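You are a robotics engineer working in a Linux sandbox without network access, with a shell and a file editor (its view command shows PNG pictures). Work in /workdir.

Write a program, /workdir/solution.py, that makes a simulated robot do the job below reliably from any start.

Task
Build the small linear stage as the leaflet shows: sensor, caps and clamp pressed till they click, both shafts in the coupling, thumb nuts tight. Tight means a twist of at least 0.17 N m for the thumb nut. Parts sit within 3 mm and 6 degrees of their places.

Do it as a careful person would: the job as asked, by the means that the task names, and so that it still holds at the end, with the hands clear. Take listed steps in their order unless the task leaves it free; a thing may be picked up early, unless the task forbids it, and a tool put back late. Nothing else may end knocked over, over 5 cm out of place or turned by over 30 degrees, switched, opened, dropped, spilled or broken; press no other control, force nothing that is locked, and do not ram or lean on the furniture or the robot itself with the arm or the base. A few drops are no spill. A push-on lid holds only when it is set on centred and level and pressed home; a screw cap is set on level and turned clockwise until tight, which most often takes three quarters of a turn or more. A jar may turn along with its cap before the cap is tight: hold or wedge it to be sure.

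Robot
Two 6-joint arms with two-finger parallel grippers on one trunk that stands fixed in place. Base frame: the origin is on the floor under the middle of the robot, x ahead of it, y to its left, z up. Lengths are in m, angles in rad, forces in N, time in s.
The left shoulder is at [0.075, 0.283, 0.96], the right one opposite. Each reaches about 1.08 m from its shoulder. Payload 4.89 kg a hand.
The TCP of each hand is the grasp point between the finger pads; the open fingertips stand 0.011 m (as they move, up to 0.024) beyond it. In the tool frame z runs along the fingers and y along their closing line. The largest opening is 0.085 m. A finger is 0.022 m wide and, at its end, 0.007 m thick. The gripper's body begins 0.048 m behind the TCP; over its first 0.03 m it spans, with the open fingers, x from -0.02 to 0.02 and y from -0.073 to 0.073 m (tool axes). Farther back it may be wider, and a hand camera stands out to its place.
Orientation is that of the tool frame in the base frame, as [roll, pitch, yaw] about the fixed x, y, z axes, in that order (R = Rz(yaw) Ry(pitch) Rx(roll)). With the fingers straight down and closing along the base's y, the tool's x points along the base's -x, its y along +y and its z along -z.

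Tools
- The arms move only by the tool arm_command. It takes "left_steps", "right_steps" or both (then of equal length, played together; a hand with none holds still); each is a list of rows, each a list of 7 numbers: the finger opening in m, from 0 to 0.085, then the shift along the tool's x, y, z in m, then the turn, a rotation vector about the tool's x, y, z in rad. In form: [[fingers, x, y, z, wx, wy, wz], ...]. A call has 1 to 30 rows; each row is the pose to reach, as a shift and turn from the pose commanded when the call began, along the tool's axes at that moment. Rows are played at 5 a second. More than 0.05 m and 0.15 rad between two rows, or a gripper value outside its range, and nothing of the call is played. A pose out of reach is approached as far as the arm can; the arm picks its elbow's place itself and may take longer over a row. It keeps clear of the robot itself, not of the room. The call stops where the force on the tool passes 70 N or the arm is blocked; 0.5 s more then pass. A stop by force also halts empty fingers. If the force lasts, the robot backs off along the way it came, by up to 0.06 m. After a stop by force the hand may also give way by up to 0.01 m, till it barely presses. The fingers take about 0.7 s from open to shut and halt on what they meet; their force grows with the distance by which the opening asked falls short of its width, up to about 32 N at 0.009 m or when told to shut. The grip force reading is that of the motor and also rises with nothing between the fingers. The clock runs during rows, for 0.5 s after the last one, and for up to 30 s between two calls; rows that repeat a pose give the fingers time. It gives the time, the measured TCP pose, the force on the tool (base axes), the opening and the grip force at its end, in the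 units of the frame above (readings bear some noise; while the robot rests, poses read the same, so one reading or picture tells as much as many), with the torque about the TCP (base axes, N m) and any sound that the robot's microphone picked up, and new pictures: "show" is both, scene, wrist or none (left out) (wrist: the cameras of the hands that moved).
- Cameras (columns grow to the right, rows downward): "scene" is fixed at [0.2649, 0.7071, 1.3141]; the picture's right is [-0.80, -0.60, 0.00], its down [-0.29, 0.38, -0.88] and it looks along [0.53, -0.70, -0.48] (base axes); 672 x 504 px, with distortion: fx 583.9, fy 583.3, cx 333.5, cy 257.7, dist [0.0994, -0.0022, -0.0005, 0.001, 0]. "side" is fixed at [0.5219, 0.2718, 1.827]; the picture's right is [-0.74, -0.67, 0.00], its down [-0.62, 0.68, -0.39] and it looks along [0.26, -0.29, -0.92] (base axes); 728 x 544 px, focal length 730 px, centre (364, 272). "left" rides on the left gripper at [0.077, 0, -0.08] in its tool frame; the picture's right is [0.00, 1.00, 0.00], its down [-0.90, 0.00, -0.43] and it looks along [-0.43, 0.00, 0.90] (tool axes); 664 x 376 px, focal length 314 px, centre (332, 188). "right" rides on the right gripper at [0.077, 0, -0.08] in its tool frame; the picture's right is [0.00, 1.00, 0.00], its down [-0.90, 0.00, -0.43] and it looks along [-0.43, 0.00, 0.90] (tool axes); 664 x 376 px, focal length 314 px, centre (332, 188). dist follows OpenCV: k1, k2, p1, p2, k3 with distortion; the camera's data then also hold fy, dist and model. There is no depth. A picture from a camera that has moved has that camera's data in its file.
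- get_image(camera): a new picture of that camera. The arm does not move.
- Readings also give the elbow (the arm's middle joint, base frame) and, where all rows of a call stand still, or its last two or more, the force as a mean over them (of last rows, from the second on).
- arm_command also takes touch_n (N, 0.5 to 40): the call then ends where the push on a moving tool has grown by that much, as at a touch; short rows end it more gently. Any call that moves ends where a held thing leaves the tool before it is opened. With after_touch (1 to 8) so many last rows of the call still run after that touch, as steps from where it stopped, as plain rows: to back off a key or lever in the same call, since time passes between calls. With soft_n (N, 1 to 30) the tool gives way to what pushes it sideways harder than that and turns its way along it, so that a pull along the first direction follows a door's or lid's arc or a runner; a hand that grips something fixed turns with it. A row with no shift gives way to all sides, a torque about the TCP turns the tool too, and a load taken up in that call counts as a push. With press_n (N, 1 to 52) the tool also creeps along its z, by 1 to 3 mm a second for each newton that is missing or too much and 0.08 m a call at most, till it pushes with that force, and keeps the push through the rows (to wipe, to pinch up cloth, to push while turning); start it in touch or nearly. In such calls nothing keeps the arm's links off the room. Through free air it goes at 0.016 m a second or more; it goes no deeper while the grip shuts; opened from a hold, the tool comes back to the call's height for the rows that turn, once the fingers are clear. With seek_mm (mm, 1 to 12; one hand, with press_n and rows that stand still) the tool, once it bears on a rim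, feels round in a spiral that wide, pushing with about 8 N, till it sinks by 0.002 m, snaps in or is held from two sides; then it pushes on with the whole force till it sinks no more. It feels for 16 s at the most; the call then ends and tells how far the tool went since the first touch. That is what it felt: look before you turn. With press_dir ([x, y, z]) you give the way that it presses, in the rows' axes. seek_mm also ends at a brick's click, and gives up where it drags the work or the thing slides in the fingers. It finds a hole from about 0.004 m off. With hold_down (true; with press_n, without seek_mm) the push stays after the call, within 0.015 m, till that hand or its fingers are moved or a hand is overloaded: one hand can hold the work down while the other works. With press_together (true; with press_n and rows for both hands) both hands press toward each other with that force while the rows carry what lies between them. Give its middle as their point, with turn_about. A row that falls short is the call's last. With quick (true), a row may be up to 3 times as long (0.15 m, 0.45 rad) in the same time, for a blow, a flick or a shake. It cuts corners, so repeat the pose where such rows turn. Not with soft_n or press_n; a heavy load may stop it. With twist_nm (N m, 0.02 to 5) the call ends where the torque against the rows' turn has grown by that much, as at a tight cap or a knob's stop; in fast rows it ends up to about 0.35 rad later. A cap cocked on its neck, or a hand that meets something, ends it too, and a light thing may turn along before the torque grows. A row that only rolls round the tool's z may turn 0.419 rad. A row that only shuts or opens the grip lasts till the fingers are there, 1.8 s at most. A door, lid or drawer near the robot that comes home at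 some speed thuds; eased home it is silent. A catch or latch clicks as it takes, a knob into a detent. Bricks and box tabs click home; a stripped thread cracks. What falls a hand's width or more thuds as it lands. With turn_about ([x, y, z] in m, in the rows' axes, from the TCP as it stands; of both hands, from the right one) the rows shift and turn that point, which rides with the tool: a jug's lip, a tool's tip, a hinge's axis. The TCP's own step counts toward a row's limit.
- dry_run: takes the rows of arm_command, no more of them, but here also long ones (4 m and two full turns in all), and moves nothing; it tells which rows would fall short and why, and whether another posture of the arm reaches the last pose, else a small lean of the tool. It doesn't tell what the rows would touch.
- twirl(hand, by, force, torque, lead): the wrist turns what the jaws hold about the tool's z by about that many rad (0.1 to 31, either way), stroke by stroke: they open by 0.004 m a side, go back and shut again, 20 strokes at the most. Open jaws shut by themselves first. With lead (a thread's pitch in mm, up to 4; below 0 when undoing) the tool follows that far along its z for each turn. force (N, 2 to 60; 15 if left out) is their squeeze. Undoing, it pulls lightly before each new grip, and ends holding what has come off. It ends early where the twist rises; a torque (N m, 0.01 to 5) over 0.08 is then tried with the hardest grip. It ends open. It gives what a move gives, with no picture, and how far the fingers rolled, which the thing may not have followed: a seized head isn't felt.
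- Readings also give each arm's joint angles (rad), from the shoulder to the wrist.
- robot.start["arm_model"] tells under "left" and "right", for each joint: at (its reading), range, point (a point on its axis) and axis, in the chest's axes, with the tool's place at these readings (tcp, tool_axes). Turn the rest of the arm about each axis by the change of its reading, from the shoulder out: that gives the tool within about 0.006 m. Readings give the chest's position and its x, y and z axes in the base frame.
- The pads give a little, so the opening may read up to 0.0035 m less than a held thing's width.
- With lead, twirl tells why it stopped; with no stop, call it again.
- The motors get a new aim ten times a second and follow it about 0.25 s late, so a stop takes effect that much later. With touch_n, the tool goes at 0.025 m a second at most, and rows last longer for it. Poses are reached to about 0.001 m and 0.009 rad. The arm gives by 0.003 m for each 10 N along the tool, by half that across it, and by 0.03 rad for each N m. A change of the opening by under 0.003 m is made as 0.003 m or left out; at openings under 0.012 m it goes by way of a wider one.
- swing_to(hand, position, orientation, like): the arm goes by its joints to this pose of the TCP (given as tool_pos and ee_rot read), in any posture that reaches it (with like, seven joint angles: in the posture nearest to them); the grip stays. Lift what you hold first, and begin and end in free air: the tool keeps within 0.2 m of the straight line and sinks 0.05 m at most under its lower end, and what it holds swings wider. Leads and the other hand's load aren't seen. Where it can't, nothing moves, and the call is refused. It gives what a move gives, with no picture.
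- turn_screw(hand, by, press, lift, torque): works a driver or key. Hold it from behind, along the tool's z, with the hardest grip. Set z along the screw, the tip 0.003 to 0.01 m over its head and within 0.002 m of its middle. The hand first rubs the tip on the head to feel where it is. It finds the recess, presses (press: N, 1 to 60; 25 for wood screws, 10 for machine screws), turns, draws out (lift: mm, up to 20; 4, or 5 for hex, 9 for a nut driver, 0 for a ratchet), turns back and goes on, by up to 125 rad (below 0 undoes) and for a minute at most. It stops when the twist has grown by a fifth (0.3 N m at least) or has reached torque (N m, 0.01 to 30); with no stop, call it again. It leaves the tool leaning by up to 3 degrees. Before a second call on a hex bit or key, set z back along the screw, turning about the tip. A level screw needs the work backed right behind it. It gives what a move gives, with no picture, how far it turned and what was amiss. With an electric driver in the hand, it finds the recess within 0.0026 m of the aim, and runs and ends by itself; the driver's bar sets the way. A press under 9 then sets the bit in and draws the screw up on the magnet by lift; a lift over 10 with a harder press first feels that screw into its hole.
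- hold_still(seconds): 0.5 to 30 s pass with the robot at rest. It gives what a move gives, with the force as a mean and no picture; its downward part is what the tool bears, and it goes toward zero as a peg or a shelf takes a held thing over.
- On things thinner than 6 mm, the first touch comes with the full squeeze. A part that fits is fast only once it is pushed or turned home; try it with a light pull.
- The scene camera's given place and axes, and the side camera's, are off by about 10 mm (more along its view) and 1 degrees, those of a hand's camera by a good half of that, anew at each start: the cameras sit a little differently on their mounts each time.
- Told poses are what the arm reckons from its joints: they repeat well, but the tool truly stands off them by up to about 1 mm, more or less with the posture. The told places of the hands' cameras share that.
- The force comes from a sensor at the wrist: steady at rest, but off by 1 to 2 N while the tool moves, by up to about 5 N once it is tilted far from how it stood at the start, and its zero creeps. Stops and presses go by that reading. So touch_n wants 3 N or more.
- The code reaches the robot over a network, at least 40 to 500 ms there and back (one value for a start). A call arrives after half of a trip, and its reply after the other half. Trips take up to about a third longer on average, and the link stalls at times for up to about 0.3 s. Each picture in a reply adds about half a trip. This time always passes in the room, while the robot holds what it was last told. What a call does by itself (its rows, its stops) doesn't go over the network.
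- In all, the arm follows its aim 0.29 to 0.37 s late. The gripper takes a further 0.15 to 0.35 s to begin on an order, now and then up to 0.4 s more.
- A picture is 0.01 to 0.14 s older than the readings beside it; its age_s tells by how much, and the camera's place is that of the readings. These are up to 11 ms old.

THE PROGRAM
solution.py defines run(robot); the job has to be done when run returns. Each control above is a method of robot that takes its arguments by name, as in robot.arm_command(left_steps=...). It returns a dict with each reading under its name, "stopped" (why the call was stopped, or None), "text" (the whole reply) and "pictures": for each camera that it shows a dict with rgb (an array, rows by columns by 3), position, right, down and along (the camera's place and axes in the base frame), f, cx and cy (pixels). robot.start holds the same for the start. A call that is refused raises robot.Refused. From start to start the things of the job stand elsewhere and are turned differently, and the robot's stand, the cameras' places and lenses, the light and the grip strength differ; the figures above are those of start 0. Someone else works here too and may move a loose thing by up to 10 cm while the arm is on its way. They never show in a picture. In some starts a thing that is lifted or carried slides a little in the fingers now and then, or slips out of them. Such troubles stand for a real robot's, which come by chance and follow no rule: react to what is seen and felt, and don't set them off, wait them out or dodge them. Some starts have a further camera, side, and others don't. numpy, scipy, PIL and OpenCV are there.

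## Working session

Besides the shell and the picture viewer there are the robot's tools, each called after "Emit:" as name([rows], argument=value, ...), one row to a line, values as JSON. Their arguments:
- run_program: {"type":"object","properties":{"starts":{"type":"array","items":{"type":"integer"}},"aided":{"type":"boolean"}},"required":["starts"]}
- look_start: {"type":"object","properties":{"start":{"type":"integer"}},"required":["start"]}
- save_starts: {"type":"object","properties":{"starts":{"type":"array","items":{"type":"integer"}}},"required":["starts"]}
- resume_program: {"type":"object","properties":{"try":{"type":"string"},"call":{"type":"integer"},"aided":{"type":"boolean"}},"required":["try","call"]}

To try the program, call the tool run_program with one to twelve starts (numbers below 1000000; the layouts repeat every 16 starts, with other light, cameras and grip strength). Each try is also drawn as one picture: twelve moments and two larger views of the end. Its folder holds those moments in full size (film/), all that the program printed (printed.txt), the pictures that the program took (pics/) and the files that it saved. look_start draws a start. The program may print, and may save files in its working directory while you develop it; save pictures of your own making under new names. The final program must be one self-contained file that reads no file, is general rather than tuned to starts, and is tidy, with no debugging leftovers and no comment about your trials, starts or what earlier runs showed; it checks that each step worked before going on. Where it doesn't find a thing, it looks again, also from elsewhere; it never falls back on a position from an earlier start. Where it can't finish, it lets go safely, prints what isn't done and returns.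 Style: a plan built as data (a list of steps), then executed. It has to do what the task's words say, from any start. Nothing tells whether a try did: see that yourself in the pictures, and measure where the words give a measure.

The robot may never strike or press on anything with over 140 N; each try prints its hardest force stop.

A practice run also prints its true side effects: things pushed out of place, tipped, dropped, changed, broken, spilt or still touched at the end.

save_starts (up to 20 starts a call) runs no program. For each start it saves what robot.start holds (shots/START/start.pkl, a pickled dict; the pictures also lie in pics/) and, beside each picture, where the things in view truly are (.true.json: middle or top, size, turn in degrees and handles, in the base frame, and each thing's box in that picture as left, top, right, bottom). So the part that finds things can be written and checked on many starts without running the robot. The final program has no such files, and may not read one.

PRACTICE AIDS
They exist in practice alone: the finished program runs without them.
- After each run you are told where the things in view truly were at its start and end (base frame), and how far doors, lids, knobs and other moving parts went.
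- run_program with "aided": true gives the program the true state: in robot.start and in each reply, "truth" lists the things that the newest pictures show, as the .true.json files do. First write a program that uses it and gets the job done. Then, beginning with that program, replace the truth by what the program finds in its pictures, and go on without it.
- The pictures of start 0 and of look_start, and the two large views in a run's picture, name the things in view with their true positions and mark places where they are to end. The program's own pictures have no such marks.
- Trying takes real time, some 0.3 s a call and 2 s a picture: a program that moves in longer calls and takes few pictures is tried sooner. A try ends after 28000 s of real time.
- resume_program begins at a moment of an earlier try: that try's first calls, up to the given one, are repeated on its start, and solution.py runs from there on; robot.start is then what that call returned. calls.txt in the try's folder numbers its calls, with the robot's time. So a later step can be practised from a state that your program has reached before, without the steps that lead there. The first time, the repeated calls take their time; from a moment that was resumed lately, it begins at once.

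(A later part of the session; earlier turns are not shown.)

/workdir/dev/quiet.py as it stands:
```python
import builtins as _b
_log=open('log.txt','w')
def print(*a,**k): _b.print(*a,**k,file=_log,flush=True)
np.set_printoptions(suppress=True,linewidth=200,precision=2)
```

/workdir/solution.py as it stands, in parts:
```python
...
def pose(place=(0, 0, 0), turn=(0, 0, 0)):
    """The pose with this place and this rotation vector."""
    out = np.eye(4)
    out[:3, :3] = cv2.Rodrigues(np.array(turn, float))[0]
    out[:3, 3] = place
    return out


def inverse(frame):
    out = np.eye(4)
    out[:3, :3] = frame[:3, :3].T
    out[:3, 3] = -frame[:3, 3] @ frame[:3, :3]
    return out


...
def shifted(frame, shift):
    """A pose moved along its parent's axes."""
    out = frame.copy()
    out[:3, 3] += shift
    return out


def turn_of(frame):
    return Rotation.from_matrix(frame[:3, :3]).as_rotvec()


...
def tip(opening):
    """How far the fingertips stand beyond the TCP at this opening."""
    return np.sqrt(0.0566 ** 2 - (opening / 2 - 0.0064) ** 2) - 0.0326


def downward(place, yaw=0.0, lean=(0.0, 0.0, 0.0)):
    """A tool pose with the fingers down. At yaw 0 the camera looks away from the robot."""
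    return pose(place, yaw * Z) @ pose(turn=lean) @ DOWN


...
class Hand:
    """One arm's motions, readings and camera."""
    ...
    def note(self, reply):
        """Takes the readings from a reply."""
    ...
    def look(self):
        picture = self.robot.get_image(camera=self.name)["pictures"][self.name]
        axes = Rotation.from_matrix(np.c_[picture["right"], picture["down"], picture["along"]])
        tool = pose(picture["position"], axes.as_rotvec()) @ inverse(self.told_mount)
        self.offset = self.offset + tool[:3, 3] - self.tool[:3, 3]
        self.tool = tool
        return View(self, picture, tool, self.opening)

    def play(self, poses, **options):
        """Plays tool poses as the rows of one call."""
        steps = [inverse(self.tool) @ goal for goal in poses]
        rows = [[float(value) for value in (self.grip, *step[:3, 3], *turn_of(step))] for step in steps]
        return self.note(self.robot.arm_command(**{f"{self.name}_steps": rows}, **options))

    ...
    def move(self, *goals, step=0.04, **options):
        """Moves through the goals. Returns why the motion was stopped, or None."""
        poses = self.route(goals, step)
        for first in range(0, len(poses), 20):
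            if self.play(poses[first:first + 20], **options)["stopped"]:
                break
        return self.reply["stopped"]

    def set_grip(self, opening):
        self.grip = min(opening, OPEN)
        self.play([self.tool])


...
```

Emit:
run_program(starts=[20,21,22,23,24,25,26,27,28,29,30,31], aided=true)

```text
start 20: the program ran to its end; ended at 74 s after 48 calls; force stops 0; side effects: none; picture: runs/005_start20/film.png
truly, at the start (base frame, m): stage bed middle [0.813, -0.057, 0.778], turned -88.0 degrees; small carriage middle [0.662, -0.487, 0.767], turned -63.0 degrees; lead screw middle [0.677, 0.03, 0.751], turned -112.0 degrees; shaft coupling middle [0.94, 0.22, 0.757], turned -175.0 degrees; stepper motor middle [0.717, 0.206, 0.761], turned 176.0 degrees; stage plate middle [0.925, 0.316, 0.761], turned -93.0 degrees; limit sensor middle [0.729, -0.215, 0.755], turned 80.0 degrees; bearing cap middle [0.939, -0.235, 0.748], turned 65.0 degrees; bearing cap middle [1.093, -0.405, 0.748], turned 90.0 degrees; motor clamp middle [0.94, 0.064, 0.748], turned 55.0 degrees; thumb nut middle [0.957, -0.309, 0.749], turned 14.0 degrees; thumb nut middle [0.686, -0.19, 0.749], turned -164.0 degrees; parts rest middle [0.922, 0.271, 0.748], turned -93.0 degrees
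truly, at the end (base frame, m): stage bed middle [0.813, -0.057, 0.778], turned -88.0 degrees; small carriage middle [0.662, -0.487, 0.767], turned -63.0 degrees; lead screw middle [0.677, 0.03, 0.751], turned -112.0 degrees; shaft coupling middle [0.94, 0.22, 0.757], turned -175.0 degrees; stepper motor middle [0.717, 0.206, 0.761], turned 176.0 degrees; stage plate middle [0.925, 0.316, 0.761], turned -93.0 degrees; limit sensor middle [0.729, -0.215, 0.755], turned 80.0 degrees; bearing cap middle [0.939, -0.235, 0.748], turned 65.0 degrees; bearing cap middle [1.093, -0.405, 0.748], turned 90.0 degrees; motor clamp middle [0.94, 0.064, 0.748], turned 55.0 degrees; thumb nut middle [0.957, -0.309, 0.749], turned 14.0 degrees; thumb nut middle [0.686, -0.19, 0.749], turned -164.0 degrees

start 21: the program ran to its end; ended at 64 s after 48 calls; force stops 0; side effects: none; picture: runs/005_start21/film.png
truly, at the start (base frame, m): stage bed middle [0.831, 0.038, 0.778], turned 92.0 degrees; small carriage middle [0.748, -0.401, 0.767], turned 156.0 degrees; lead screw middle [0.721, -0.055, 0.751], turned -102.0 degrees; shaft coupling middle [0.916, 0.287, 0.757], turned -178.0 degrees; stepper motor middle [0.754, 0.293, 0.761], turned 100.0 degrees; stage plate middle [0.905, 0.384, 0.761], turned -96.0 degrees; limit sensor middle [0.842, -0.265, 0.755], turned -178.0 degrees; bearing cap middle [0.92, -0.219, 0.748], turned 144.0 degrees; bearing cap middle [0.949, -0.152, 0.748], turned 176.0 degrees; motor clamp middle [0.948, 0.127, 0.748], turned -95.0 degrees; thumb nut middle [0.981, -0.363, 0.749], turned -175.0 degrees; thumb nut middle [0.928, -0.289, 0.749], turned 68.0 degrees
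truly, at the end (base frame, m): stage bed middle [0.831, 0.038, 0.778], turned 92.0 degrees; small carriage middle [0.748, -0.401, 0.767], turned 156.0 degrees; lead screw middle [0.721, -0.055, 0.751], turned -102.0 degrees; shaft coupling middle [0.916, 0.287, 0.757], turned -178.0 degrees; stepper motor middle [0.754, 0.293, 0.761], turned 100.0 degrees; stage plate middle [0.905, 0.384, 0.761], turned -96.0 degrees; limit sensor middle [0.842, -0.265, 0.755], turned -178.0 degrees; bearing cap middle [0.92, -0.219, 0.748], turned 144.0 degrees; bearing cap middle [0.949, -0.152, 0.748], turned 176.0 degrees; motor clamp middle [0.948, 0.127, 0.748], turned -95.0 degrees; thumb nut middle [0.981, -0.363, 0.749], turned -175.0 degrees; thumb nut middle [0.928, -0.289, 0.749], turned 68.0 degrees

start 22: the program ran to its end; ended at 71 s after 48 calls; force stops 0; side effects: none; picture: runs/005_start22/film.png
truly, at the start (base frame, m): stage bed middle [0.813, -0.046, 0.778], turned -83.0 degrees; small carriage middle [0.749, -0.348, 0.767], turned 78.0 degrees; lead screw middle [0.725, -0.042, 0.751], turned -90.0 degrees; shaft coupling middle [0.998, 0.232, 0.757], turned -170.0 degrees; stepper motor middle [0.736, 0.26, 0.761], turned -169.0 degrees; stage plate middle [0.975, 0.326, 0.761], turned -88.0 degrees; limit sensor middle [0.748, -0.277, 0.755], turned -179.0 degrees; bearing cap middle [0.834, -0.292, 0.748], turned -92.0 degrees; bearing cap middle [0.874, -0.46, 0.748], turned 100.0 degrees; motor clamp middle [0.665, 0.032, 0.748], turned 19.0 degrees; thumb nut middle [0.673, -0.083, 0.749], turned -39.0 degrees; thumb nut middle [0.747, -0.433, 0.749], turned -49.0 degrees
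truly, at the end (base frame, m): stage bed middle [0.813, -0.046, 0.778], turned -83.0 degrees; small carriage middle [0.749, -0.348, 0.767], turned 78.0 degrees; lead screw middle [0.725, -0.042, 0.751], turned -90.0 degrees; shaft coupling middle [0.998, 0.232, 0.757], turned -170.0 degrees; stepper motor middle [0.736, 0.26, 0.761], turned -169.0 degrees; stage plate middle [0.975, 0.326, 0.761], turned -88.0 degrees; limit sensor middle [0.748, -0.277, 0.755], turned -179.0 degrees; bearing cap middle [0.834, -0.292, 0.748], turned -92.0 degrees; bearing cap middle [0.874, -0.46, 0.748], turned 100.0 degrees; motor clamp middle [0.665, 0.032, 0.748], turned 19.0 degrees; thumb nut middle [0.673, -0.083, 0.749], turned -39.0 degrees; thumb nut middle [0.747, -0.433, 0.749], turned -49.0 degrees

start 23: the program ran to its end; ended at 68 s after 48 calls; force stops 0; side effects: none; picture: runs/005_start23/film.png
truly, at the start (base frame, m): stage bed middle [0.831, -0.167, 0.778], turned -89.0 degrees; small carriage middle [0.75, -0.442, 0.767], turned 172.0 degrees; lead screw middle [0.69, -0.183, 0.751], turned -96.0 degrees; shaft coupling middle [0.935, 0.09, 0.757], turned 174.0 degrees; stepper motor middle [0.7, 0.001, 0.761], turned -163.0 degrees; stage plate middle [0.939, 0.187, 0.761], turned -104.0 degrees; limit sensor middle [0.936, -0.173, 0.755], turned -157.0 degrees; bearing cap middle [0.84, -0.411, 0.748], turned -60.0 degrees; bearing cap middle [0.867, -0.692, 0.748], turned -111.0 degrees; motor clamp middle [0.738, 0.12, 0.748], turned -2.0 degrees; thumb nut middle [0.909, -0.402, 0.749], turned 156.0 degrees; thumb nut middle [0.876, -0.634, 0.749], turned -90.0 degrees; parts rest middle [0.928, 0.144, 0.748],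 turned -104.0 degrees
truly, at the end (base frame, m): stage bed middle [0.831, -0.167, 0.778], turned -89.0 degrees; small carriage middle [0.75, -0.442, 0.767], turned 172.0 degrees; lead screw middle [0.69, -0.183, 0.751], turned -96.0 degrees; shaft coupling middle [0.935, 0.09, 0.757], turned 174.0 degrees; stepper motor middle [0.7, 0.001, 0.761], turned -163.0 degrees; stage plate middle [0.939, 0.187, 0.761], turned -104.0 degrees; limit sensor middle [0.936, -0.173, 0.755], turned -157.0 degrees; bearing cap middle [0.84, -0.411, 0.748], turned -60.0 degrees; bearing cap middle [0.867, -0.692, 0.748], turned -111.0 degrees; motor clamp middle [0.738, 0.12, 0.748], turned -2.0 degrees; thumb nut middle [0.909, -0.402, 0.749], turned 156.0 degrees; thumb nut middle [0.876, -0.634, 0.749], turned -90.0 degrees

start 24: the program ran to its end; ended at 67 s after 48 calls; force stops 0; side effects: none; picture: runs/005_start24/film.png
truly, at the start (base frame, m): stage bed middle [0.848, 0.003, 0.778], turned -87.0 degrees; small carriage middle [0.746, 0.021, 0.767], turned 174.0 degrees; lead screw middle [0.943, 0.099, 0.751], turned -97.0 degrees; shaft coupling middle [0.944, 0.311, 0.757], turned 159.0 degrees; stepper motor middle [0.785, 0.328, 0.761], turned -90.0 degrees; stage plate middle [0.972, 0.404, 0.761], turned -119.0 degrees; limit sensor middle [0.709, -0.223, 0.755], turned -17.0 degrees; bearing cap middle [0.924, -0.239, 0.748], turned -128.0 degrees; bearing cap middle [0.769, -0.33, 0.748], turned 113.0 degrees; motor clamp middle [0.736, 0.127, 0.748], turned 173.0 degrees; thumb nut middle [0.855, -0.269, 0.749], turned -80.0 degrees; thumb nut middle [0.92, -0.406, 0.749], turned 179.0 degrees
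truly, at the end (base frame, m): stage bed middle [0.848, 0.003, 0.778], turned -87.0 degrees; small carriage middle [0.746, 0.021, 0.767], turned 174.0 degrees; lead screw middle [0.943, 0.099, 0.751], turned -97.0 degrees; shaft coupling middle [0.944, 0.311, 0.757], turned 159.0 degrees; stepper motor middle [0.785, 0.328, 0.761], turned -90.0 degrees; stage plate middle [0.972, 0.404, 0.761], turned -119.0 degrees; limit sensor middle [0.709, -0.223, 0.755], turned -17.0 degrees; bearing cap middle [0.924, -0.239, 0.748], turned -128.0 degrees; bearing cap middle [0.769, -0.33, 0.748], turned 113.0 degrees; motor clamp middle [0.736, 0.127, 0.748], turned 173.0 degrees; thumb nut middle [0.855, -0.269, 0.749], turned -80.0 degrees; thumb nut middle [0.92, -0.406, 0.749], turned 179.0 degrees

start 25: the program ran to its end; ended at 54 s after 46 calls; force stops 0; side effects: none; picture: runs/005_start25/film.png
truly, at the start (base frame, m): stage bed middle [0.874, -0.179, 0.778], turned -91.0 degrees; small carriage middle [0.932, -0.639, 0.767], turned 76.0 degrees; lead screw middle [0.737, -0.134, 0.751], turned 94.0 degrees; shaft coupling middle [0.938, 0.128, 0.757], turned -173.0 degrees; stepper motor middle [0.738, 0.15, 0.761], turned 104.0 degrees; stage plate middle [0.92, 0.223, 0.761], turned -91.0 degrees; limit sensor middle [0.889, -0.565, 0.755], turned 56.0 degrees; bearing cap middle [0.642, -0.103, 0.748], turned -9.0 degrees; bearing cap middle [0.955, -0.445, 0.748], turned -68.0 degrees; motor clamp middle [0.918, 0.05, 0.748], turned 85.0 degrees; thumb nut middle [0.694, -0.31, 0.749], turned 70.0 degrees; thumb nut middle [0.687, -0.415, 0.749], turned -88.0 degrees; parts rest middle [0.919, 0.178, 0.748], turned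 -91.0 degrees
truly, at the end (base frame, m): stage bed middle [0.796, -0.209, 0.778], turned -93.0 degrees; small carriage middle [0.932, -0.639, 0.767], turned 76.0 degrees; lead screw middle [0.737, -0.134, 0.751], turned 94.0 degrees; shaft coupling middle [0.938, 0.128, 0.757], turned -173.0 degrees; stepper motor middle [0.738, 0.15, 0.761], turned 104.0 degrees; stage plate middle [0.92, 0.223, 0.761], turned -91.0 degrees; limit sensor middle [0.889, -0.565, 0.755], turned 56.0 degrees; bearing cap middle [0.642, -0.103, 0.748], turned -9.0 degrees; bearing cap middle [0.955, -0.445, 0.748], turned -68.0 degrees; motor clamp middle [0.918, 0.05, 0.748], turned 85.0 degrees; thumb nut middle [0.694, -0.31, 0.749], turned 70.0 degrees; thumb nut middle [0.687, -0.415, 0.749], turned -88.0 degrees

start 26: the program ran to its end; ended at 67 s after 46 calls; force stops 0; side effects: none; picture: runs/005_start26/film.png
truly, at the start (base frame, m): stage bed middle [0.885, -0.2, 0.778], turned -90.0 degrees; small carriage middle [0.766, -0.455, 0.767], turned 62.0 degrees; lead screw middle [0.749, -0.259, 0.751], turned -80.0 degrees; shaft coupling middle [0.85, 0.106, 0.757], turned 162.0 degrees; stepper motor middle [0.782, -0.06, 0.761], turned -65.0 degrees; stage plate middle [0.873, 0.2, 0.761], turned -116.0 degrees; limit sensor middle [0.978, -0.459, 0.755], turned 162.0 degrees; bearing cap middle [0.922, -0.493, 0.748], turned -68.0 degrees; bearing cap middle [0.97, -0.302, 0.748], turned -52.0 degrees; motor clamp middle [0.991, 0.13, 0.748], turned -11.0 degrees; thumb nut middle [0.812, -0.342, 0.749], turned 175.0 degrees; thumb nut middle [0.869, -0.639, 0.749], turned 8.0 degrees; parts rest middle [0.854, 0.159, 0.748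], turned -116.0 degrees
truly, at the end (base frame, m): stage bed middle [0.873, -0.279, 0.778], turned -90.0 degrees; small carriage middle [0.766, -0.455, 0.767], turned 62.0 degrees; lead screw middle [0.749, -0.259, 0.751], turned -80.0 degrees; shaft coupling middle [0.85, 0.106, 0.757], turned 162.0 degrees; stepper motor middle [0.782, -0.06, 0.761], turned -65.0 degrees; stage plate middle [0.873, 0.2, 0.761], turned -116.0 degrees; limit sensor middle [0.978, -0.459, 0.755], turned 162.0 degrees; bearing cap middle [0.922, -0.493, 0.748], turned -68.0 degrees; bearing cap middle [0.97, -0.302, 0.748], turned -52.0 degrees; motor clamp middle [0.991, 0.13, 0.748], turned -11.0 degrees; thumb nut middle [0.812, -0.342, 0.749], turned 175.0 degrees; thumb nut middle [0.869, -0.639, 0.749], turned 8.0 degrees

start 27: the program ran to its end; ended at 73 s after 48 calls; force stops 0; side effects: none; picture: runs/005_start27/film.png
truly, at the start (base frame, m): stage bed middle [0.846, -0.091, 0.778], turned -90.0 degrees; small carriage middle [0.827, -0.445, 0.767], turned -124.0 degrees; lead screw middle [0.733, -0.117, 0.751], turned 109.0 degrees; shaft coupling middle [0.855, 0.152, 0.757], turned -170.0 degrees; stepper motor middle [0.709, 0.089, 0.761], turned 57.0 degrees; stage plate middle [0.832, 0.246, 0.761], turned -88.0 degrees; limit sensor middle [0.959, -0.21, 0.755], turned -45.0 degrees; bearing cap middle [0.741, -0.269, 0.748], turned 44.0 degrees; bearing cap middle [0.664, -0.461, 0.748], turned 64.0 degrees; motor clamp middle [0.938, 0.169, 0.748], turned -169.0 degrees; thumb nut middle [0.924, -0.295, 0.749], turned -145.0 degrees; thumb nut middle [1.07, -0.364, 0.749], turned -98.0 degrees
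truly, at the end (base frame, m): stage bed middle [0.846, -0.091, 0.778], turned -90.0 degrees; small carriage middle [0.827, -0.445, 0.767], turned -124.0 degrees; lead screw middle [0.733, -0.117, 0.751], turned 109.0 degrees; shaft coupling middle [0.855, 0.152, 0.757], turned -170.0 degrees; stepper motor middle [0.709, 0.089, 0.761], turned 57.0 degrees; stage plate middle [0.832, 0.246, 0.761], turned -88.0 degrees; limit sensor middle [0.959, -0.21, 0.755], turned -45.0 degrees; bearing cap middle [0.741, -0.269, 0.748], turned 44.0 degrees; bearing cap middle [0.664, -0.461, 0.748], turned 64.0 degrees; motor clamp middle [0.938, 0.169, 0.748], turned -169.0 degrees; thumb nut middle [0.924, -0.295, 0.749], turned -145.0 degrees; thumb nut middle [1.07, -0.364, 0.749], turned -98.0 degrees

start 28: the program ran to its end; ended at 70 s after 48 calls; force stops 0; side effects: none; picture: runs/005_start28/film.png
truly, at the start (base frame, m): stage bed middle [0.865, -0.152, 0.778], turned -89.0 degrees; small carriage middle [0.897, -0.443, 0.767], turned -171.0 degrees; lead screw middle [0.762, -0.144, 0.751], turned -106.0 degrees; shaft coupling middle [0.902, 0.242, 0.757], turned 171.0 degrees; stepper motor middle [0.721, 0.235, 0.761], turned -80.0 degrees; stage plate middle [0.911, 0.339, 0.761], turned -107.0 degrees; limit sensor middle [0.665, 0.022, 0.755], turned 175.0 degrees; bearing cap middle [0.951, -0.118, 0.748], turned 102.0 degrees; bearing cap middle [0.74, -0.304, 0.748], turned 33.0 degrees; motor clamp middle [0.875, 0.108, 0.748], turned -31.0 degrees; thumb nut middle [0.681, -0.285, 0.749], turned -2.0 degrees; thumb nut middle [0.942, -0.513, 0.749], turned 61.0 degrees; parts rest middle [0.898, 0.296, 0.748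], turned -107.0 degrees
truly, at the end (base frame, m): stage bed middle [0.865, -0.152, 0.778], turned -89.0 degrees; small carriage middle [0.897, -0.443, 0.767], turned -171.0 degrees; lead screw middle [0.762, -0.144, 0.751], turned -106.0 degrees; shaft coupling middle [0.902, 0.242, 0.757], turned 171.0 degrees; stepper motor middle [0.721, 0.235, 0.761], turned -80.0 degrees; stage plate middle [0.911, 0.339, 0.761], turned -107.0 degrees; limit sensor middle [0.665, 0.022, 0.755], turned 175.0 degrees; bearing cap middle [0.951, -0.118, 0.748], turned 102.0 degrees; bearing cap middle [0.74, -0.304, 0.748], turned 33.0 degrees; motor clamp middle [0.875, 0.108, 0.748], turned -31.0 degrees; thumb nut middle [0.681, -0.285, 0.749], turned -2.0 degrees; thumb nut middle [0.942, -0.513, 0.749], turned 61.0 degrees

start 29: the program ran to its end; ended at 63 s after 48 calls; force stops 0; side effects: none; picture: runs/005_start29/film.png
truly, at the start (base frame, m): stage bed middle [0.836, -0.019, 0.778], turned -90.0 degrees; small carriage middle [0.885, -0.487, 0.767], turned -26.0 degrees; lead screw middle [0.7, -0.037, 0.751], turned 90.0 degrees; shaft coupling middle [0.835, 0.274, 0.757], turned -175.0 degrees; stepper motor middle [0.711, 0.334, 0.761], turned 95.0 degrees; stage plate middle [0.819, 0.37, 0.761], turned -93.0 degrees; limit sensor middle [0.642, -0.275, 0.755], turned 167.0 degrees; bearing cap middle [0.952, -0.316, 0.748], turned 44.0 degrees; bearing cap middle [0.812, -0.254, 0.748], turned -161.0 degrees; motor clamp middle [0.928, 0.058, 0.748], turned -35.0 degrees; thumb nut middle [0.762, -0.139, 0.749], turned 43.0 degrees; thumb nut middle [0.679, -0.234, 0.749], turned -151.0 degrees; parts rest middle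 [0.817, 0.325, 0.748], turned -93.0 degrees
truly, at the end (base frame, m): stage bed middle [0.836, -0.019, 0.778], turned -90.0 degrees; small carriage middle [0.885, -0.487, 0.767], turned -26.0 degrees; lead screw middle [0.7, -0.037, 0.751], turned 90.0 degrees; shaft coupling middle [0.835, 0.274, 0.757], turned -175.0 degrees; stepper motor middle [0.711, 0.334, 0.761], turned 95.0 degrees; stage plate middle [0.819, 0.37, 0.761], turned -93.0 degrees; limit sensor middle [0.642, -0.275, 0.755], turned 167.0 degrees; bearing cap middle [0.952, -0.316, 0.748], turned 44.0 degrees; bearing cap middle [0.812, -0.254, 0.748], turned -161.0 degrees; motor clamp middle [0.928, 0.058, 0.748], turned -35.0 degrees; thumb nut middle [0.762, -0.139, 0.749], turned 43.0 degrees; thumb nut middle [0.679, -0.234, 0.749], turned -151.0 degrees; parts rest middle [0.817, 0.325, 0.748], turned -93.0 degrees

start 30: the program ran to its end; ended at 60 s after 48 calls; force stops 0; side effects: none; picture: runs/005_start30/film.png
truly, at the start (base frame, m): stage bed middle [0.806, -0.201, 0.778], turned -85.0 degrees; small carriage middle [0.898, -0.532, 0.767], turned 154.0 degrees; lead screw middle [0.709, -0.241, 0.751], turned -95.0 degrees; shaft coupling middle [1.023, 0.088, 0.757], turned -150.0 degrees; stepper motor middle [0.628, -0.305, 0.761], turned 112.0 degrees; stage plate middle [0.969, 0.168, 0.761], turned -68.0 degrees; limit sensor middle [0.9, -0.348, 0.755], turned 99.0 degrees; bearing cap middle [0.793, -0.533, 0.748], turned 138.0 degrees; bearing cap middle [0.938, -0.39, 0.748], turned -124.0 degrees; motor clamp middle [0.799, 0.201, 0.748], turned -33.0 degrees; thumb nut middle [0.977, -0.492, 0.749], turned 124.0 degrees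; thumb nut middle [0.698, -0.436, 0.749], turned 141.0 degrees
truly, at the end (base frame, m): stage bed middle [0.806, -0.201, 0.778], turned -85.0 degrees; small carriage middle [0.898, -0.532, 0.767], turned 154.0 degrees; lead screw middle [0.709, -0.241, 0.751], turned -95.0 degrees; shaft coupling middle [1.023, 0.088, 0.757], turned -150.0 degrees; stepper motor middle [0.628, -0.305, 0.761], turned 112.0 degrees; stage plate middle [0.969, 0.168, 0.761], turned -68.0 degrees; limit sensor middle [0.9, -0.348, 0.755], turned 99.0 degrees; bearing cap middle [0.793, -0.533, 0.748], turned 138.0 degrees; bearing cap middle [0.938, -0.39, 0.748], turned -124.0 degrees; motor clamp middle [0.799, 0.201, 0.748], turned -33.0 degrees; thumb nut middle [0.977, -0.492, 0.749], turned 124.0 degrees; thumb nut middle [0.698, -0.436, 0.749], turned 141.0 degrees

start 31: the program ran to its end; ended at 63 s after 48 calls; force stops 0; side effects: none; picture: runs/005_start31/film.png
truly, at the start (base frame, m): stage bed middle [0.865, 0.027, 0.778], turned -119.0 degrees; small carriage middle [0.844, -0.374, 0.767], turned -85.0 degrees; lead screw middle [0.66, -0.114, 0.751], turned 91.0 degrees; shaft coupling middle [0.851, 0.297, 0.757], turned 162.0 degrees; stepper motor middle [0.696, 0.332, 0.761], turned 164.0 degrees; stage plate middle [0.875, 0.391, 0.761], turned -116.0 degrees; limit sensor middle [0.98, -0.31, 0.755], turned -30.0 degrees; bearing cap middle [0.848, -0.473, 0.748], turned 152.0 degrees; bearing cap middle [1.041, -0.413, 0.748], turned 101.0 degrees; motor clamp middle [0.659, 0.126, 0.748], turned -157.0 degrees; thumb nut middle [0.899, -0.235, 0.749], turned 111.0 degrees; thumb nut middle [0.912, -0.329, 0.749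], turned -107.0 degrees; parts rest middle [0.855, 0.351, 0.748], turned -116.0 degrees
truly, at the end (base frame, m): stage bed middle [0.865, 0.027, 0.778], turned -119.0 degrees; small carriage middle [0.844, -0.374, 0.767], turned -85.0 degrees; lead screw middle [0.66, -0.114, 0.751], turned 91.0 degrees; shaft coupling middle [0.851, 0.297, 0.757], turned 162.0 degrees; stepper motor middle [0.696, 0.332, 0.761], turned 164.0 degrees; stage plate middle [0.875, 0.391, 0.761], turned -116.0 degrees; limit sensor middle [0.98, -0.31, 0.755], turned -30.0 degrees; bearing cap middle [0.848, -0.473, 0.748], turned 152.0 degrees; bearing cap middle [1.041, -0.413, 0.748], turned 101.0 degrees; motor clamp middle [0.659, 0.126, 0.748], turned -157.0 degrees; thumb nut middle [0.899, -0.235, 0.749], turned 111.0 degrees; thumb nut middle [0.912, -0.329, 0.749], turned -107.0 degrees
```

```bash
cd /workdir; ls runs/005_start20
```

```text
calls.txt
film
film.png
log.txt
pics
printed.txt
shots.pkl
solution.py
```

```bash
cd /workdir
cat > dev/t1.py <<'E'
def run(robot):
    h=Hand(robot,'right')
    g=downward((0.80,-0.31,0.80)); h.move(g); h.look()
    def err(g): d=inverse(g)@h.tool; return d[:3,3]*1000,turn_of(d)*1000
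    print('first',*err(g))
    for i in range(3):
        h.move(g); e=err(g); h.look(); print('again',*e,*err(g))
    g0=h.tool.copy()
    def raw(d):
        h.note(robot.arm_command(right_steps=[[0.085,*[x/1000 for x in d]]])); h.look(); print('raw',d,*err(g0))
    for ax,s in((0,.3),(1,.3),(3,3),(4,3),(5,3)):
        for k in(1,1,1,-1,-1,-1):
            d=[0]*6; d[ax]=s*k; raw(d)
    for o in(0.085,0.07,0.056,0.04,0.025,0.0):
        h.grip=o; h.move(downward((0.80,-0.31,0.745+tip(o)))); h.set_grip(o)
        s=h.move(shifted(h.tool,-0.012*Z),step=0.001,touch_n=4)
        print(o,h.opening,s,(h.tool[2,3]-0.74)*1000,tip(o)*1000,h.force,h.reply['time_s'])
        if o==0:
            print(h.reply['text'])
            h.play([h.tool]*6,press_n=20); print(h.reply['text'],(h.tool[2,3]-0.74)*1000)
            for i in range(3):
                h.note(robot.arm_command(right_steps=[[0,0,0,-0.002*i,0,0,0]]*2)); print((h.tool[2,3]-0.74)*1000,h.force)
            print(h.reply.keys())
        h.move(shifted(h.tool,0.02*Z))
E
cat dev/src/{00,10,20,30}*.py dev/quiet.py dev/t1.py > solution.py
```

```text
(no output)
```

Emit:
run_program(starts=[0], aided=true)

```text
start 0: the program ran to its end; ended at 82 s after 96 calls; force stops 0; side effects: none; picture: runs/006_start0/film.png
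truly, at the start (base frame, m): stage bed middle [0.881, -0.032, 0.778], turned -92.0 degrees; small carriage middle [0.889, -0.509, 0.767], turned 44.0 degrees; lead screw middle [0.781, 0.061, 0.751], turned 82.0 degrees; shaft coupling middle [0.97, 0.284, 0.757], turned -145.0 degrees; stepper motor middle [0.686, -0.052, 0.761], turned -79.0 degrees; stage plate middle [0.909, 0.36, 0.761], turned -63.0 degrees; limit sensor middle [0.686, -0.186, 0.755], turned -38.0 degrees; bearing cap middle [0.773, -0.226, 0.748], turned 75.0 degrees; bearing cap middle [1.015, -0.392, 0.748], turned 55.0 degrees; motor clamp middle [0.707, 0.045, 0.748], turned 10.0 degrees; thumb nut middle [0.839, -0.4, 0.749], turned 75.0 degrees; thumb nut middle [0.721, -0.432, 0.749], turned 19.0 degrees; parts rest middle [0.929, 0.32, 0.748], turned -63.0 degrees
truly, at the end (base frame, m): stage bed middle [0.881, -0.032, 0.778], turned -92.0 degrees; small carriage middle [0.889, -0.509, 0.767], turned 44.0 degrees; lead screw middle [0.781, 0.061, 0.751], turned 82.0 degrees; shaft coupling middle [0.97, 0.284, 0.757], turned -145.0 degrees; stepper motor middle [0.686, -0.052, 0.761], turned -79.0 degrees; stage plate middle [0.909, 0.36, 0.761], turned -63.0 degrees; limit sensor middle [0.686, -0.186, 0.755], turned -38.0 degrees; bearing cap middle [0.773, -0.226, 0.748], turned 75.0 degrees; bearing cap middle [1.015, -0.392, 0.748], turned 55.0 degrees; motor clamp middle [0.707, 0.045, 0.748], turned 10.0 degrees; thumb nut middle [0.839, -0.4, 0.749], turned 75.0 degrees; thumb nut middle [0.721, -0.432, 0.749], turned 19.0 degrees; parts rest middle [0.929, 0.32, 0.748], turned -63.0 degrees; leaflet middle [1.082, -0.075, 0.873], turned -95.0 degrees
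```

```bash
cd /workdir; grep -v -e ^left -e ^chest runs/006*/log.txt
```

```text
first [ 0.69 -0.57  1.09] [-0.13  1.14  1.07]
again [0.19 0.13 0.09] [-0.41 -0.    0.41] [-0.27  0.21 -0.37] [ 0.18 -0.87  1.04]
again [-0.27  0.11 -0.37] [-0.59 -2.   -0.59] [-0.28  0.1  -0.47] [ 0.18 -0.96  1.09]
again [ 0.62 -0.4   0.63] [-0.59 -2.   -0.59] [ 0.52 -0.31  0.62] [ 0.39 -1.01  1.08]
raw [0.3, 0, 0, 0, 0, 0] [ 0.02 -0.    0.02] [ 0.    0.22 -0.  ]
raw [0.3, 0, 0, 0, 0, 0] [ 0.01 -0.    0.01] [ 0.    0.13 -0.  ]
raw [0.3, 0, 0, 0, 0, 0] [0.01 0.   0.01] [ 0.    0.13 -0.05]
raw [-0.3, 0, 0, 0, 0, 0] [0.01 0.   0.01] [ 0.    0.13 -0.05]
raw [-0.3, 0, 0, 0, 0, 0] [0.01 0.   0.01] [ 0.    0.13 -0.05]
raw [-0.3, 0, 0, 0, 0, 0] [ 0.01 -0.    0.01] [ 0.    0.13 -0.  ]
raw [0, 0.3, 0, 0, 0, 0] [ 0.01 -0.    0.01] [ 0.    0.13 -0.  ]
raw [0, 0.3, 0, 0, 0, 0] [-0.8   0.81  0.2 ] [-0.19  0.04  0.12]
raw [0, 0.3, 0, 0, 0, 0] [-0.02  1.49 -0.02] [ 0.02 -0.22  0.12]
raw [0, -0.3, 0, 0, 0, 0] [-0.01  1.49  0.09] [ 0.02 -0.09  0.17]
raw [0, -0.3, 0, 0, 0, 0] [-0.69  0.38  0.11] [-0.23  0.13  0.47]
raw [0, -0.3, 0, 0, 0, 0] [-0.19 -0.23 -0.09] [0.1  0.13 0.23]
raw [0, 0, 0, 3, 0, 0] [-0.17 -0.12  0.03] [0.12 0.36 0.14]
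raw [0, 0, 0, 3, 0, 0] [-0.18 -0.12  0.02] [0.12 0.27 0.14]
raw [0, 0, 0, 3, 0, 0] [0.08 0.27 0.05] [5.17 7.2  0.13]
raw [0, 0, 0, -3, 0, 0] [0.06 0.29 0.04] [5.01 7.   0.14]
raw [0, 0, 0, -3, 0, 0] [0.07 0.28 0.04] [5.06 7.11 0.16]
raw [0, 0, 0, -3, 0, 0] [0.11 0.12 0.01] [-0.45  0.13  0.17]
raw [0, 0, 0, 0, 3, 0] [0.24 0.11 0.13] [-0.24  0.45  0.17]
raw [0, 0, 0, 0, 3, 0] [-0.49 -0.08  0.17] [-1.48 12.62  0.03]
raw [0, 0, 0, 0, 3, 0] [-0.29  0.01  0.07] [-1.39 12.62  0.06]
raw [0, 0, 0, 0, -3, 0] [-0.29  0.01  0.07] [-1.39 12.62  0.06]
raw [0, 0, 0, 0, -3, 0] [-0.29  0.01  0.07] [-1.39 12.62  0.06]
raw [0, 0, 0, 0, -3, 0] [ 0.2  -0.12  0.1 ] [0.   0.   0.26]
raw [0, 0, 0, 0, 0, 3] [ 0.22 -0.12  0.12] [-0.05  0.22  0.26]
raw [0, 0, 0, 0, 0, 3] [ 0.21 -0.12  0.11] [-0.07  0.13  0.31]
raw [0, 0, 0, 0, 0, 3] [0.13 0.11 0.12] [0.09 0.32 8.85]
raw [0, 0, 0, 0, 0, -3] [ 0.23 -0.16  0.23] [-0.21  0.36 -0.26]
raw [0, 0, 0, 0, 0, -3] [ 0.23 -0.08  0.23] [-0.26  0.36 -0.05]
raw [0, 0, 0, 0, 0, -3] [ 0.23 -0.18  0.23] [-0.21  0.36 -0.05]
0.085 0.0851 stopped in row 10 (right hand): the force on the tool changed by as much as was asked; the commanded pose now lies on the row's line, as far along as the tool got 10.15007177916194 10.993004025875532 [0.4 0.1 1.1] 44.7
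0.07 0.0703 stopped in row 11 (right hand): the force on the tool changed by as much as was asked; the commanded pose now lies on the row's line, as far along as the tool got 15.5500717791619 16.24260435316692 [0.3 0.1 0.8] 51.2
0.056 0.0562 stopped in row 10 (right hand): the force on the tool changed by as much as was asked; the commanded pose now lies on the row's line, as far along as the tool got 19.150071779161948 19.71634543811332 [-0.1  0.   0.8] 57.1
0.04 0.0403 stopped in row 10 (right hand): the force on the tool changed by as much as was asked; the commanded pose now lies on the row's line, as far along as the tool got 22.15007177916195 22.34178737536667 [ 0.3 -0.2  0.9] 63.2
0.025 0.0251 stopped in row 10 (right hand): the force on the tool changed by as much as was asked; the commanded pose now lies on the row's line, as far along as the tool got 23.250071779161942 23.67032965959947 [ 0.  -0.2  0.9] 69.2
0.0 0.0 stopped in row 10 (right hand): the force on the tool changed by as much as was asked; the commanded pose now lies on the row's line, as far along as the tool got 23.35007177916193 23.6369984974305 [0.3 0.1 0.5] 75.2
time_s: 75.2
right_tool_pos: [0.8001, -0.3094, 0.7642]
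right_ee_rot: [3.141, 0.002, -3.141]
right_wrist_force: [0.3, 0.1, 0.5]
right_moment: [-0.02, 0.12, 0.01]
right_grip_width: 0.0
right_grasp_force: 23.6
right_joint angles: [-0.031, 0.855, 0.0, 1.353, 2.208, 1.571, -0.031]
right_elbow: [0.3813, -0.4231, 1.2389]
right joints allow a turn about the tool's z of: [2.967, -2.967]
stopped in row 10 (right hand): the force on the tool changed by as much as was asked; the commanded pose now lies on the row's line, as far along as the tool got
time_s: 77.2
right_tool_pos: [0.8002, -0.3093, 0.7641]
right_ee_rot: [-3.14, 0.002, -3.141]
right_wrist_force: [-5.7, -0.7, 20.0]
right_mean force: [-4.91, -0.7, 17.38]
right_moment: [0.0, 0.28, 0.0]
right_grip_width: 0.0
right_grasp_force: 23.6
right_joint angles: [-0.031, 0.857, 0.0, 1.351, 2.208, 1.571, -0.031]
right_elbow: [0.381, -0.4229, 1.238]
right joints allow a turn about the tool's z of: [2.967, -2.967]
23.250071779161942 [-5.6 -0.8 20.1]
23.250071779161942 [-4.5 -0.7 16.2]
23.250071779161942 [-2.  -0.5  8. ]
dict_keys(['stopped', 'text', 'time_s', 'left_tool_pos', 'left_ee_rot', 'left_wrist_force', 'left_moment', 'left_grip_width', 'left_grasp_force', 'left_joint angles', 'left_elbow', 'right_tool_pos', 'right_ee_rot', 'right_wrist_force', 'right_moment', 'right_grip_width', 'right_grasp_force', 'right_joint angles', 'right_elbow', "right joints allow a turn about the tool's z of", 'chest position', 'chest axes', 'truth', 'pictures'])
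```

```bash
cd /workdir; cat > dev/lat.py <<'E'
import pickle,glob,numpy as np
from scipy.spatial.transform import Rotation as R
np.set_printoptions(suppress=True,linewidth=200,precision=2)
for f in ['runs/003_start12/shots.pkl']+sorted(glob.glob('runs/00[45]*/shots.pkl'))[:5]:
    d=pickle.load(open(f,'rb')); sh=d['shots'] if isinstance(d,dict) else d
    P=[]
    for s in sh:
        if s['hand']!='right': continue
        p=s['pic']; A=R.from_matrix(np.c_[p['right'],p['down'],p['along']]).as_matrix()
        M=(R.from_euler('y',-np.arcsin(.431))*R.from_euler('z',np.pi/2)).as_matrix()
        P.append(p['position']-A@M.T@[.077,0,-.08])
    P=np.array(P)*1000
    best=max((abs(np.exp(2j*np.pi*(P[:,0]*np.cos(a)+P[:,1]*np.sin(a))).mean())+abs(np.exp(2j*np.pi*(-P[:,0]*np.sin(a)+P[:,1]*np.cos(a))).mean()),np.degrees(a)) for a in np.arange(0,np.pi/2,1e-4))
    print(f,len(P),'z coherence',round(abs(np.exp(2j*np.pi*P[:,2]).mean()),2),np.round(best,2))
E
python3 dev/lat.py
```

```text
runs/003_start12/shots.pkl 40 z coherence 0.11 [ 0.64 21.21]
runs/004_start16/shots.pkl 13 z coherence 0.09 [ 1.25 15.57]
runs/004_start17/shots.pkl 12 z coherence 0.33 [ 1.19 39.09]
runs/004_start18/shots.pkl 14 z coherence 0.1 [ 1.22 35.99]
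runs/004_start19/shots.pkl 13 z coherence 0.35 [ 1.11 21.27]
runs/005_start20/shots.pkl 12 z coherence 0.28 [ 1.21 80.8 ]
```

```bash
cd /workdir; cat > dev/t1.py <<'E'
import pickle
def run(robot):
    h=Hand(robot,'right'); h.look()
    aim=[h.tool.copy()]; rec=[]
    def raw(tag,d,n=1):
        h.note(robot.arm_command(right_steps=[[0.085,*[float(x)/1000*(i+1)/n for x in d]] for i in range(n)])); h.look()
        aim[0]=aim[0]@pose(np.array(d[:3])/1000,np.array(d[3:])/1000); rec.append((tag,aim[0].copy(),h.tool.copy()))
    for ax,s in((0,.25),(2,.25),(3,2)):
        for k in [1]*14+[-1]*14:
            d=[0]*6; d[ax]=s*k; raw(ax,d)
    rng=np.random.default_rng(0)
    for i in range(30): raw(6,[*rng.normal(0,4,3),0,0,0])
    for i in range(20): raw(7,[*rng.normal(0,20,3),0,0,0],3)
    for i in range(20): raw(8,[*rng.normal(0,4,3),*rng.normal(0,40,3)],2)
    pickle.dump(rec,open('rec.pkl','wb'))
E
cat dev/src/{00,10,20,30}*.py dev/quiet.py dev/t1.py > solution.py
```

```text
(no output)
```

Emit:
run_program(starts=[0], aided=true)

```text
start 0: the program ran to its end; ended at 186 s after 309 calls; force stops 0; side effects: none; picture: runs/007_start0/film.png
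truly, at the start (base frame, m): stage bed middle [0.881, -0.032, 0.778], turned -92.0 degrees; small carriage middle [0.889, -0.509, 0.767], turned 44.0 degrees; lead screw middle [0.781, 0.061, 0.751], turned 82.0 degrees; shaft coupling middle [0.97, 0.284, 0.757], turned -145.0 degrees; stepper motor middle [0.686, -0.052, 0.761], turned -79.0 degrees; stage plate middle [0.909, 0.36, 0.761], turned -63.0 degrees; limit sensor middle [0.686, -0.186, 0.755], turned -38.0 degrees; bearing cap middle [0.773, -0.226, 0.748], turned 75.0 degrees; bearing cap middle [1.015, -0.392, 0.748], turned 55.0 degrees; motor clamp middle [0.707, 0.045, 0.748], turned 10.0 degrees; thumb nut middle [0.839, -0.4, 0.749], turned 75.0 degrees; thumb nut middle [0.721, -0.432, 0.749], turned 19.0 degrees; parts rest middle [0.929, 0.32, 0.748], turned -63.0 degrees
truly, at the end (base frame, m): stage bed middle [0.881, -0.032, 0.778], turned -92.0 degrees; small carriage middle [0.889, -0.509, 0.767], turned 44.0 degrees; lead screw middle [0.781, 0.061, 0.751], turned 82.0 degrees; shaft coupling middle [0.97, 0.284, 0.757], turned -145.0 degrees; stepper motor middle [0.686, -0.052, 0.761], turned -79.0 degrees; stage plate middle [0.909, 0.36, 0.761], turned -63.0 degrees; limit sensor middle [0.686, -0.186, 0.755], turned -38.0 degrees; bearing cap middle [0.773, -0.226, 0.748], turned 75.0 degrees; bearing cap middle [1.015, -0.392, 0.748], turned 55.0 degrees; motor clamp middle [0.707, 0.045, 0.748], turned 10.0 degrees; thumb nut middle [0.839, -0.4, 0.749], turned 75.0 degrees; thumb nut middle [0.721, -0.432, 0.749], turned 19.0 degrees; parts rest middle [0.929, 0.32, 0.748], turned -63.0 degrees; leaflet middle [1.082, -0.075, 0.873], turned -95.0 degrees
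```

```bash
cd /workdir; cat > dev/lat.py <<'E'
import pickle,glob,numpy as np
exec(open('dev/src/00_head.py').read())
np.set_printoptions(suppress=True,linewidth=250,precision=1)
r=pickle.load(open(glob.glob('runs/007*/rec.pkl')[0],'rb'))
t0=r[0][1]@pose([-.00025,0,0])
for tag in (0,2,3):
    D=[inverse(t0)@m for t,a,m in r if t==tag]
    print(tag); print(np.array([d[:3,3] if tag<3 else turn_of(d) for d in D]).T*1000)
for tag in (6,7,8):
    D=[inverse(a)@m for t,a,m in r if t==tag]
    print(tag); print(np.array([np.r_[d[:3,3],turn_of(d)][:6 if tag==8 else 3] for d in D]).T*1000)
P=np.array([m[:3,3] for t,a,m in r if t in(6,7)])*1000
print(max((abs(np.exp(2j*np.pi*P[:,2]/s).mean()),s) for s in np.arange(.5,2,.0005)))
E
python3 dev/lat.py
```

```text
0
[[ 0.1  0.1  0.1  0.1  1.5  1.5  1.5  1.5  1.5  1.5  1.5  2.9  2.9  2.9  2.9  2.9  2.9  1.4  1.4  1.4  1.4  1.4  1.4  1.4  0.7  0.1  0.1  0.1]
 [-0.3 -0.3 -0.3 -0.3 -0.1 -0.1 -0.1 -0.1 -0.1 -0.1 -0.1  0.1  0.   0.1  0.   0.   0.1 -0.1 -0.1 -0.1 -0.1 -0.1 -0.1 -0.1  0.6 -0.  -0.  -0. ]
 [ 0.1  0.1  0.1  0.1 -0.   0.1  0.1  0.1  0.1  0.1  0.1  0.2  0.3  0.3  0.3  0.3  0.2  0.3  0.2  0.2  0.2  0.2  0.2  0.2  0.2 -0.1 -0.1 -0.1]]
2
[[ 0.1  0.1  0.2  0.2  0.2  0.2  0.2  0.2  0.2  0.2  0.2  0.2  0.1  0.1  0.1  0.1  0.3  0.3  0.3  0.3  0.3  0.3  0.3  0.3  0.3  0.3  0.2  0.2]
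 [-0.  -0.  -0.3 -0.3 -0.3 -0.3 -0.3 -0.3 -0.3 -0.3 -0.3 -0.3 -0.1 -0.1 -0.1 -0.1 -0.3 -0.4 -0.4 -0.4 -0.4 -0.1 -0.  -0.  -0.  -0.  -0.3 -0.3]
 [-0.1 -0.1  1.2  1.1  1.1  1.1  1.1  2.   1.9  1.9  1.9  1.9  3.1  3.   3.   3.   2.   2.   2.   2.   2.   1.   1.   1.   1.   1.  -0.1  0. ]]
3
[[ 0.   0.1  0.1 12.6 12.3 12.3 12.3 12.3 12.3 19.3 19.3 19.3 24.7 24.7 24.7 24.7 24.7 19.3 19.3 19.3 12.3 12.3 12.3 12.3 12.3 -0.1  0.2  0.2]
 [ 0.   0.   0.   1.2  1.1  1.1  1.1  1.1  1.1 -3.8 -3.8 -3.8  3.1  3.1  3.1  3.2  3.1 -3.7 -3.7 -3.7  1.4  1.4  1.4  1.4  1.4 -0.4 -0.4 -0.4]
 [ 0.3  0.3  0.3  0.2  0.2  0.2  0.2  0.2  0.2  0.4  0.4  0.4  0.2  0.2  0.2  0.2  0.2  0.4  0.3  0.3  0.4  0.4  0.5  0.4  0.5  0.3  0.4  0.4]]
6
[[ 0.6  0.5  0.2  0.3 -0.   0.1 -0.  -0.1 -0.1  0.   0.5  0.4 -0.   0.5  0.1 -0.2 -0.3 -0.1  0.2  0.2  0.2  0.4  0.2  0.  -0.3 -0.3  0.2 -0.1  0.1  0. ]
 [ 0.   0.5 -0.1 -0.3 -0.1  0.   0.1  0.2 -0.4  0.2 -0.2  0.2  0.2  0.5  0.2 -0.1 -0.1  0.4 -0.   0.1  0.5  0.4  0.2  0.2  0.2 -0.1  0.   0.4  0.4  0.9]
 [ 0.6 -0.  -0.4 -0.1 -0.2  0.1  0.6  0.2  0.   0.6  0.1  0.4  0.1 -0.3  0.1  0.3 -0.3  0.2  0.2 -0.1  0.3  0.5  0.4  0.2 -0.4  0.1  0.1 -0.1  0.4  0.2]]
7
[[ 1.   0.6  0.1  0.1  0.2  0.6  0.3 -0.4  0.4  0.5  0.2  0.2  0.7  0.1  0.3  0.4 -0.   0.1  0.1  0.8]
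 [ 0.7  0.4  0.3  0.3  0.3  0.5  0.3  0.3  0.6  0.3  0.5  0.3  0.8  0.2 -0.   0.2  0.4  0.7  0.7  0.4]
 [-0.   0.1  0.2  0.4 -0.  -0.   0.2  0.  -0.3 -0.1  0.3  0.   0.2  0.1  0.4 -0.5  0.1 -0.1 -0.1 -0. ]]
8
[[ 0.4 -0.1  0.4 -0.3  0.5  0.2  0.2  0.2  0.2  0.   0.7  0.4  0.3  0.3 -0.1  0.7  0.6  0.2  0.1  0.4]
 [-0.   0.4  0.5  0.4 -0.1  0.1  0.4  0.3  0.3  0.   0.5  0.2  0.4  0.2  0.4  0.6  0.3 -0.2  0.5  0.7]
 [-0.2  0.1 -0.3  0.4 -0.  -0.3 -0.1 -0.2  0.2 -0.3  0.3  0.3  0.2  0.2  0.   0.1  0.1  0.  -0.3 -0.3]
 [ 1.4  4.6  1.   2.5 -1.1 -2.3  2.8 -2.9  0.1  2.   1.9 -0.2 -4.1  1.8 -0.9  2.2  3.1 -2.  -4.2  1.6]
 [ 0.2 -1.1 -4.5 -2.5 -1.5 -2.5  2.4  1.  -0.4 -4.  -1.3  0.9 -0.7  3.1  3.7 -3.2 -2.3 -1.7 -1.8  2.2]
 [ 1.5 -2.7 -0.5 -1.3  1.5 -0.3 -0.7 -1.1 -2.3  1.6 -2.8  0.1  0.3  2.4 -3.5 -2.8 -1.   1.1  0.6 -0.8]]
(np.float64(0.4072034828107371), np.float64(0.8954999999999564))
```

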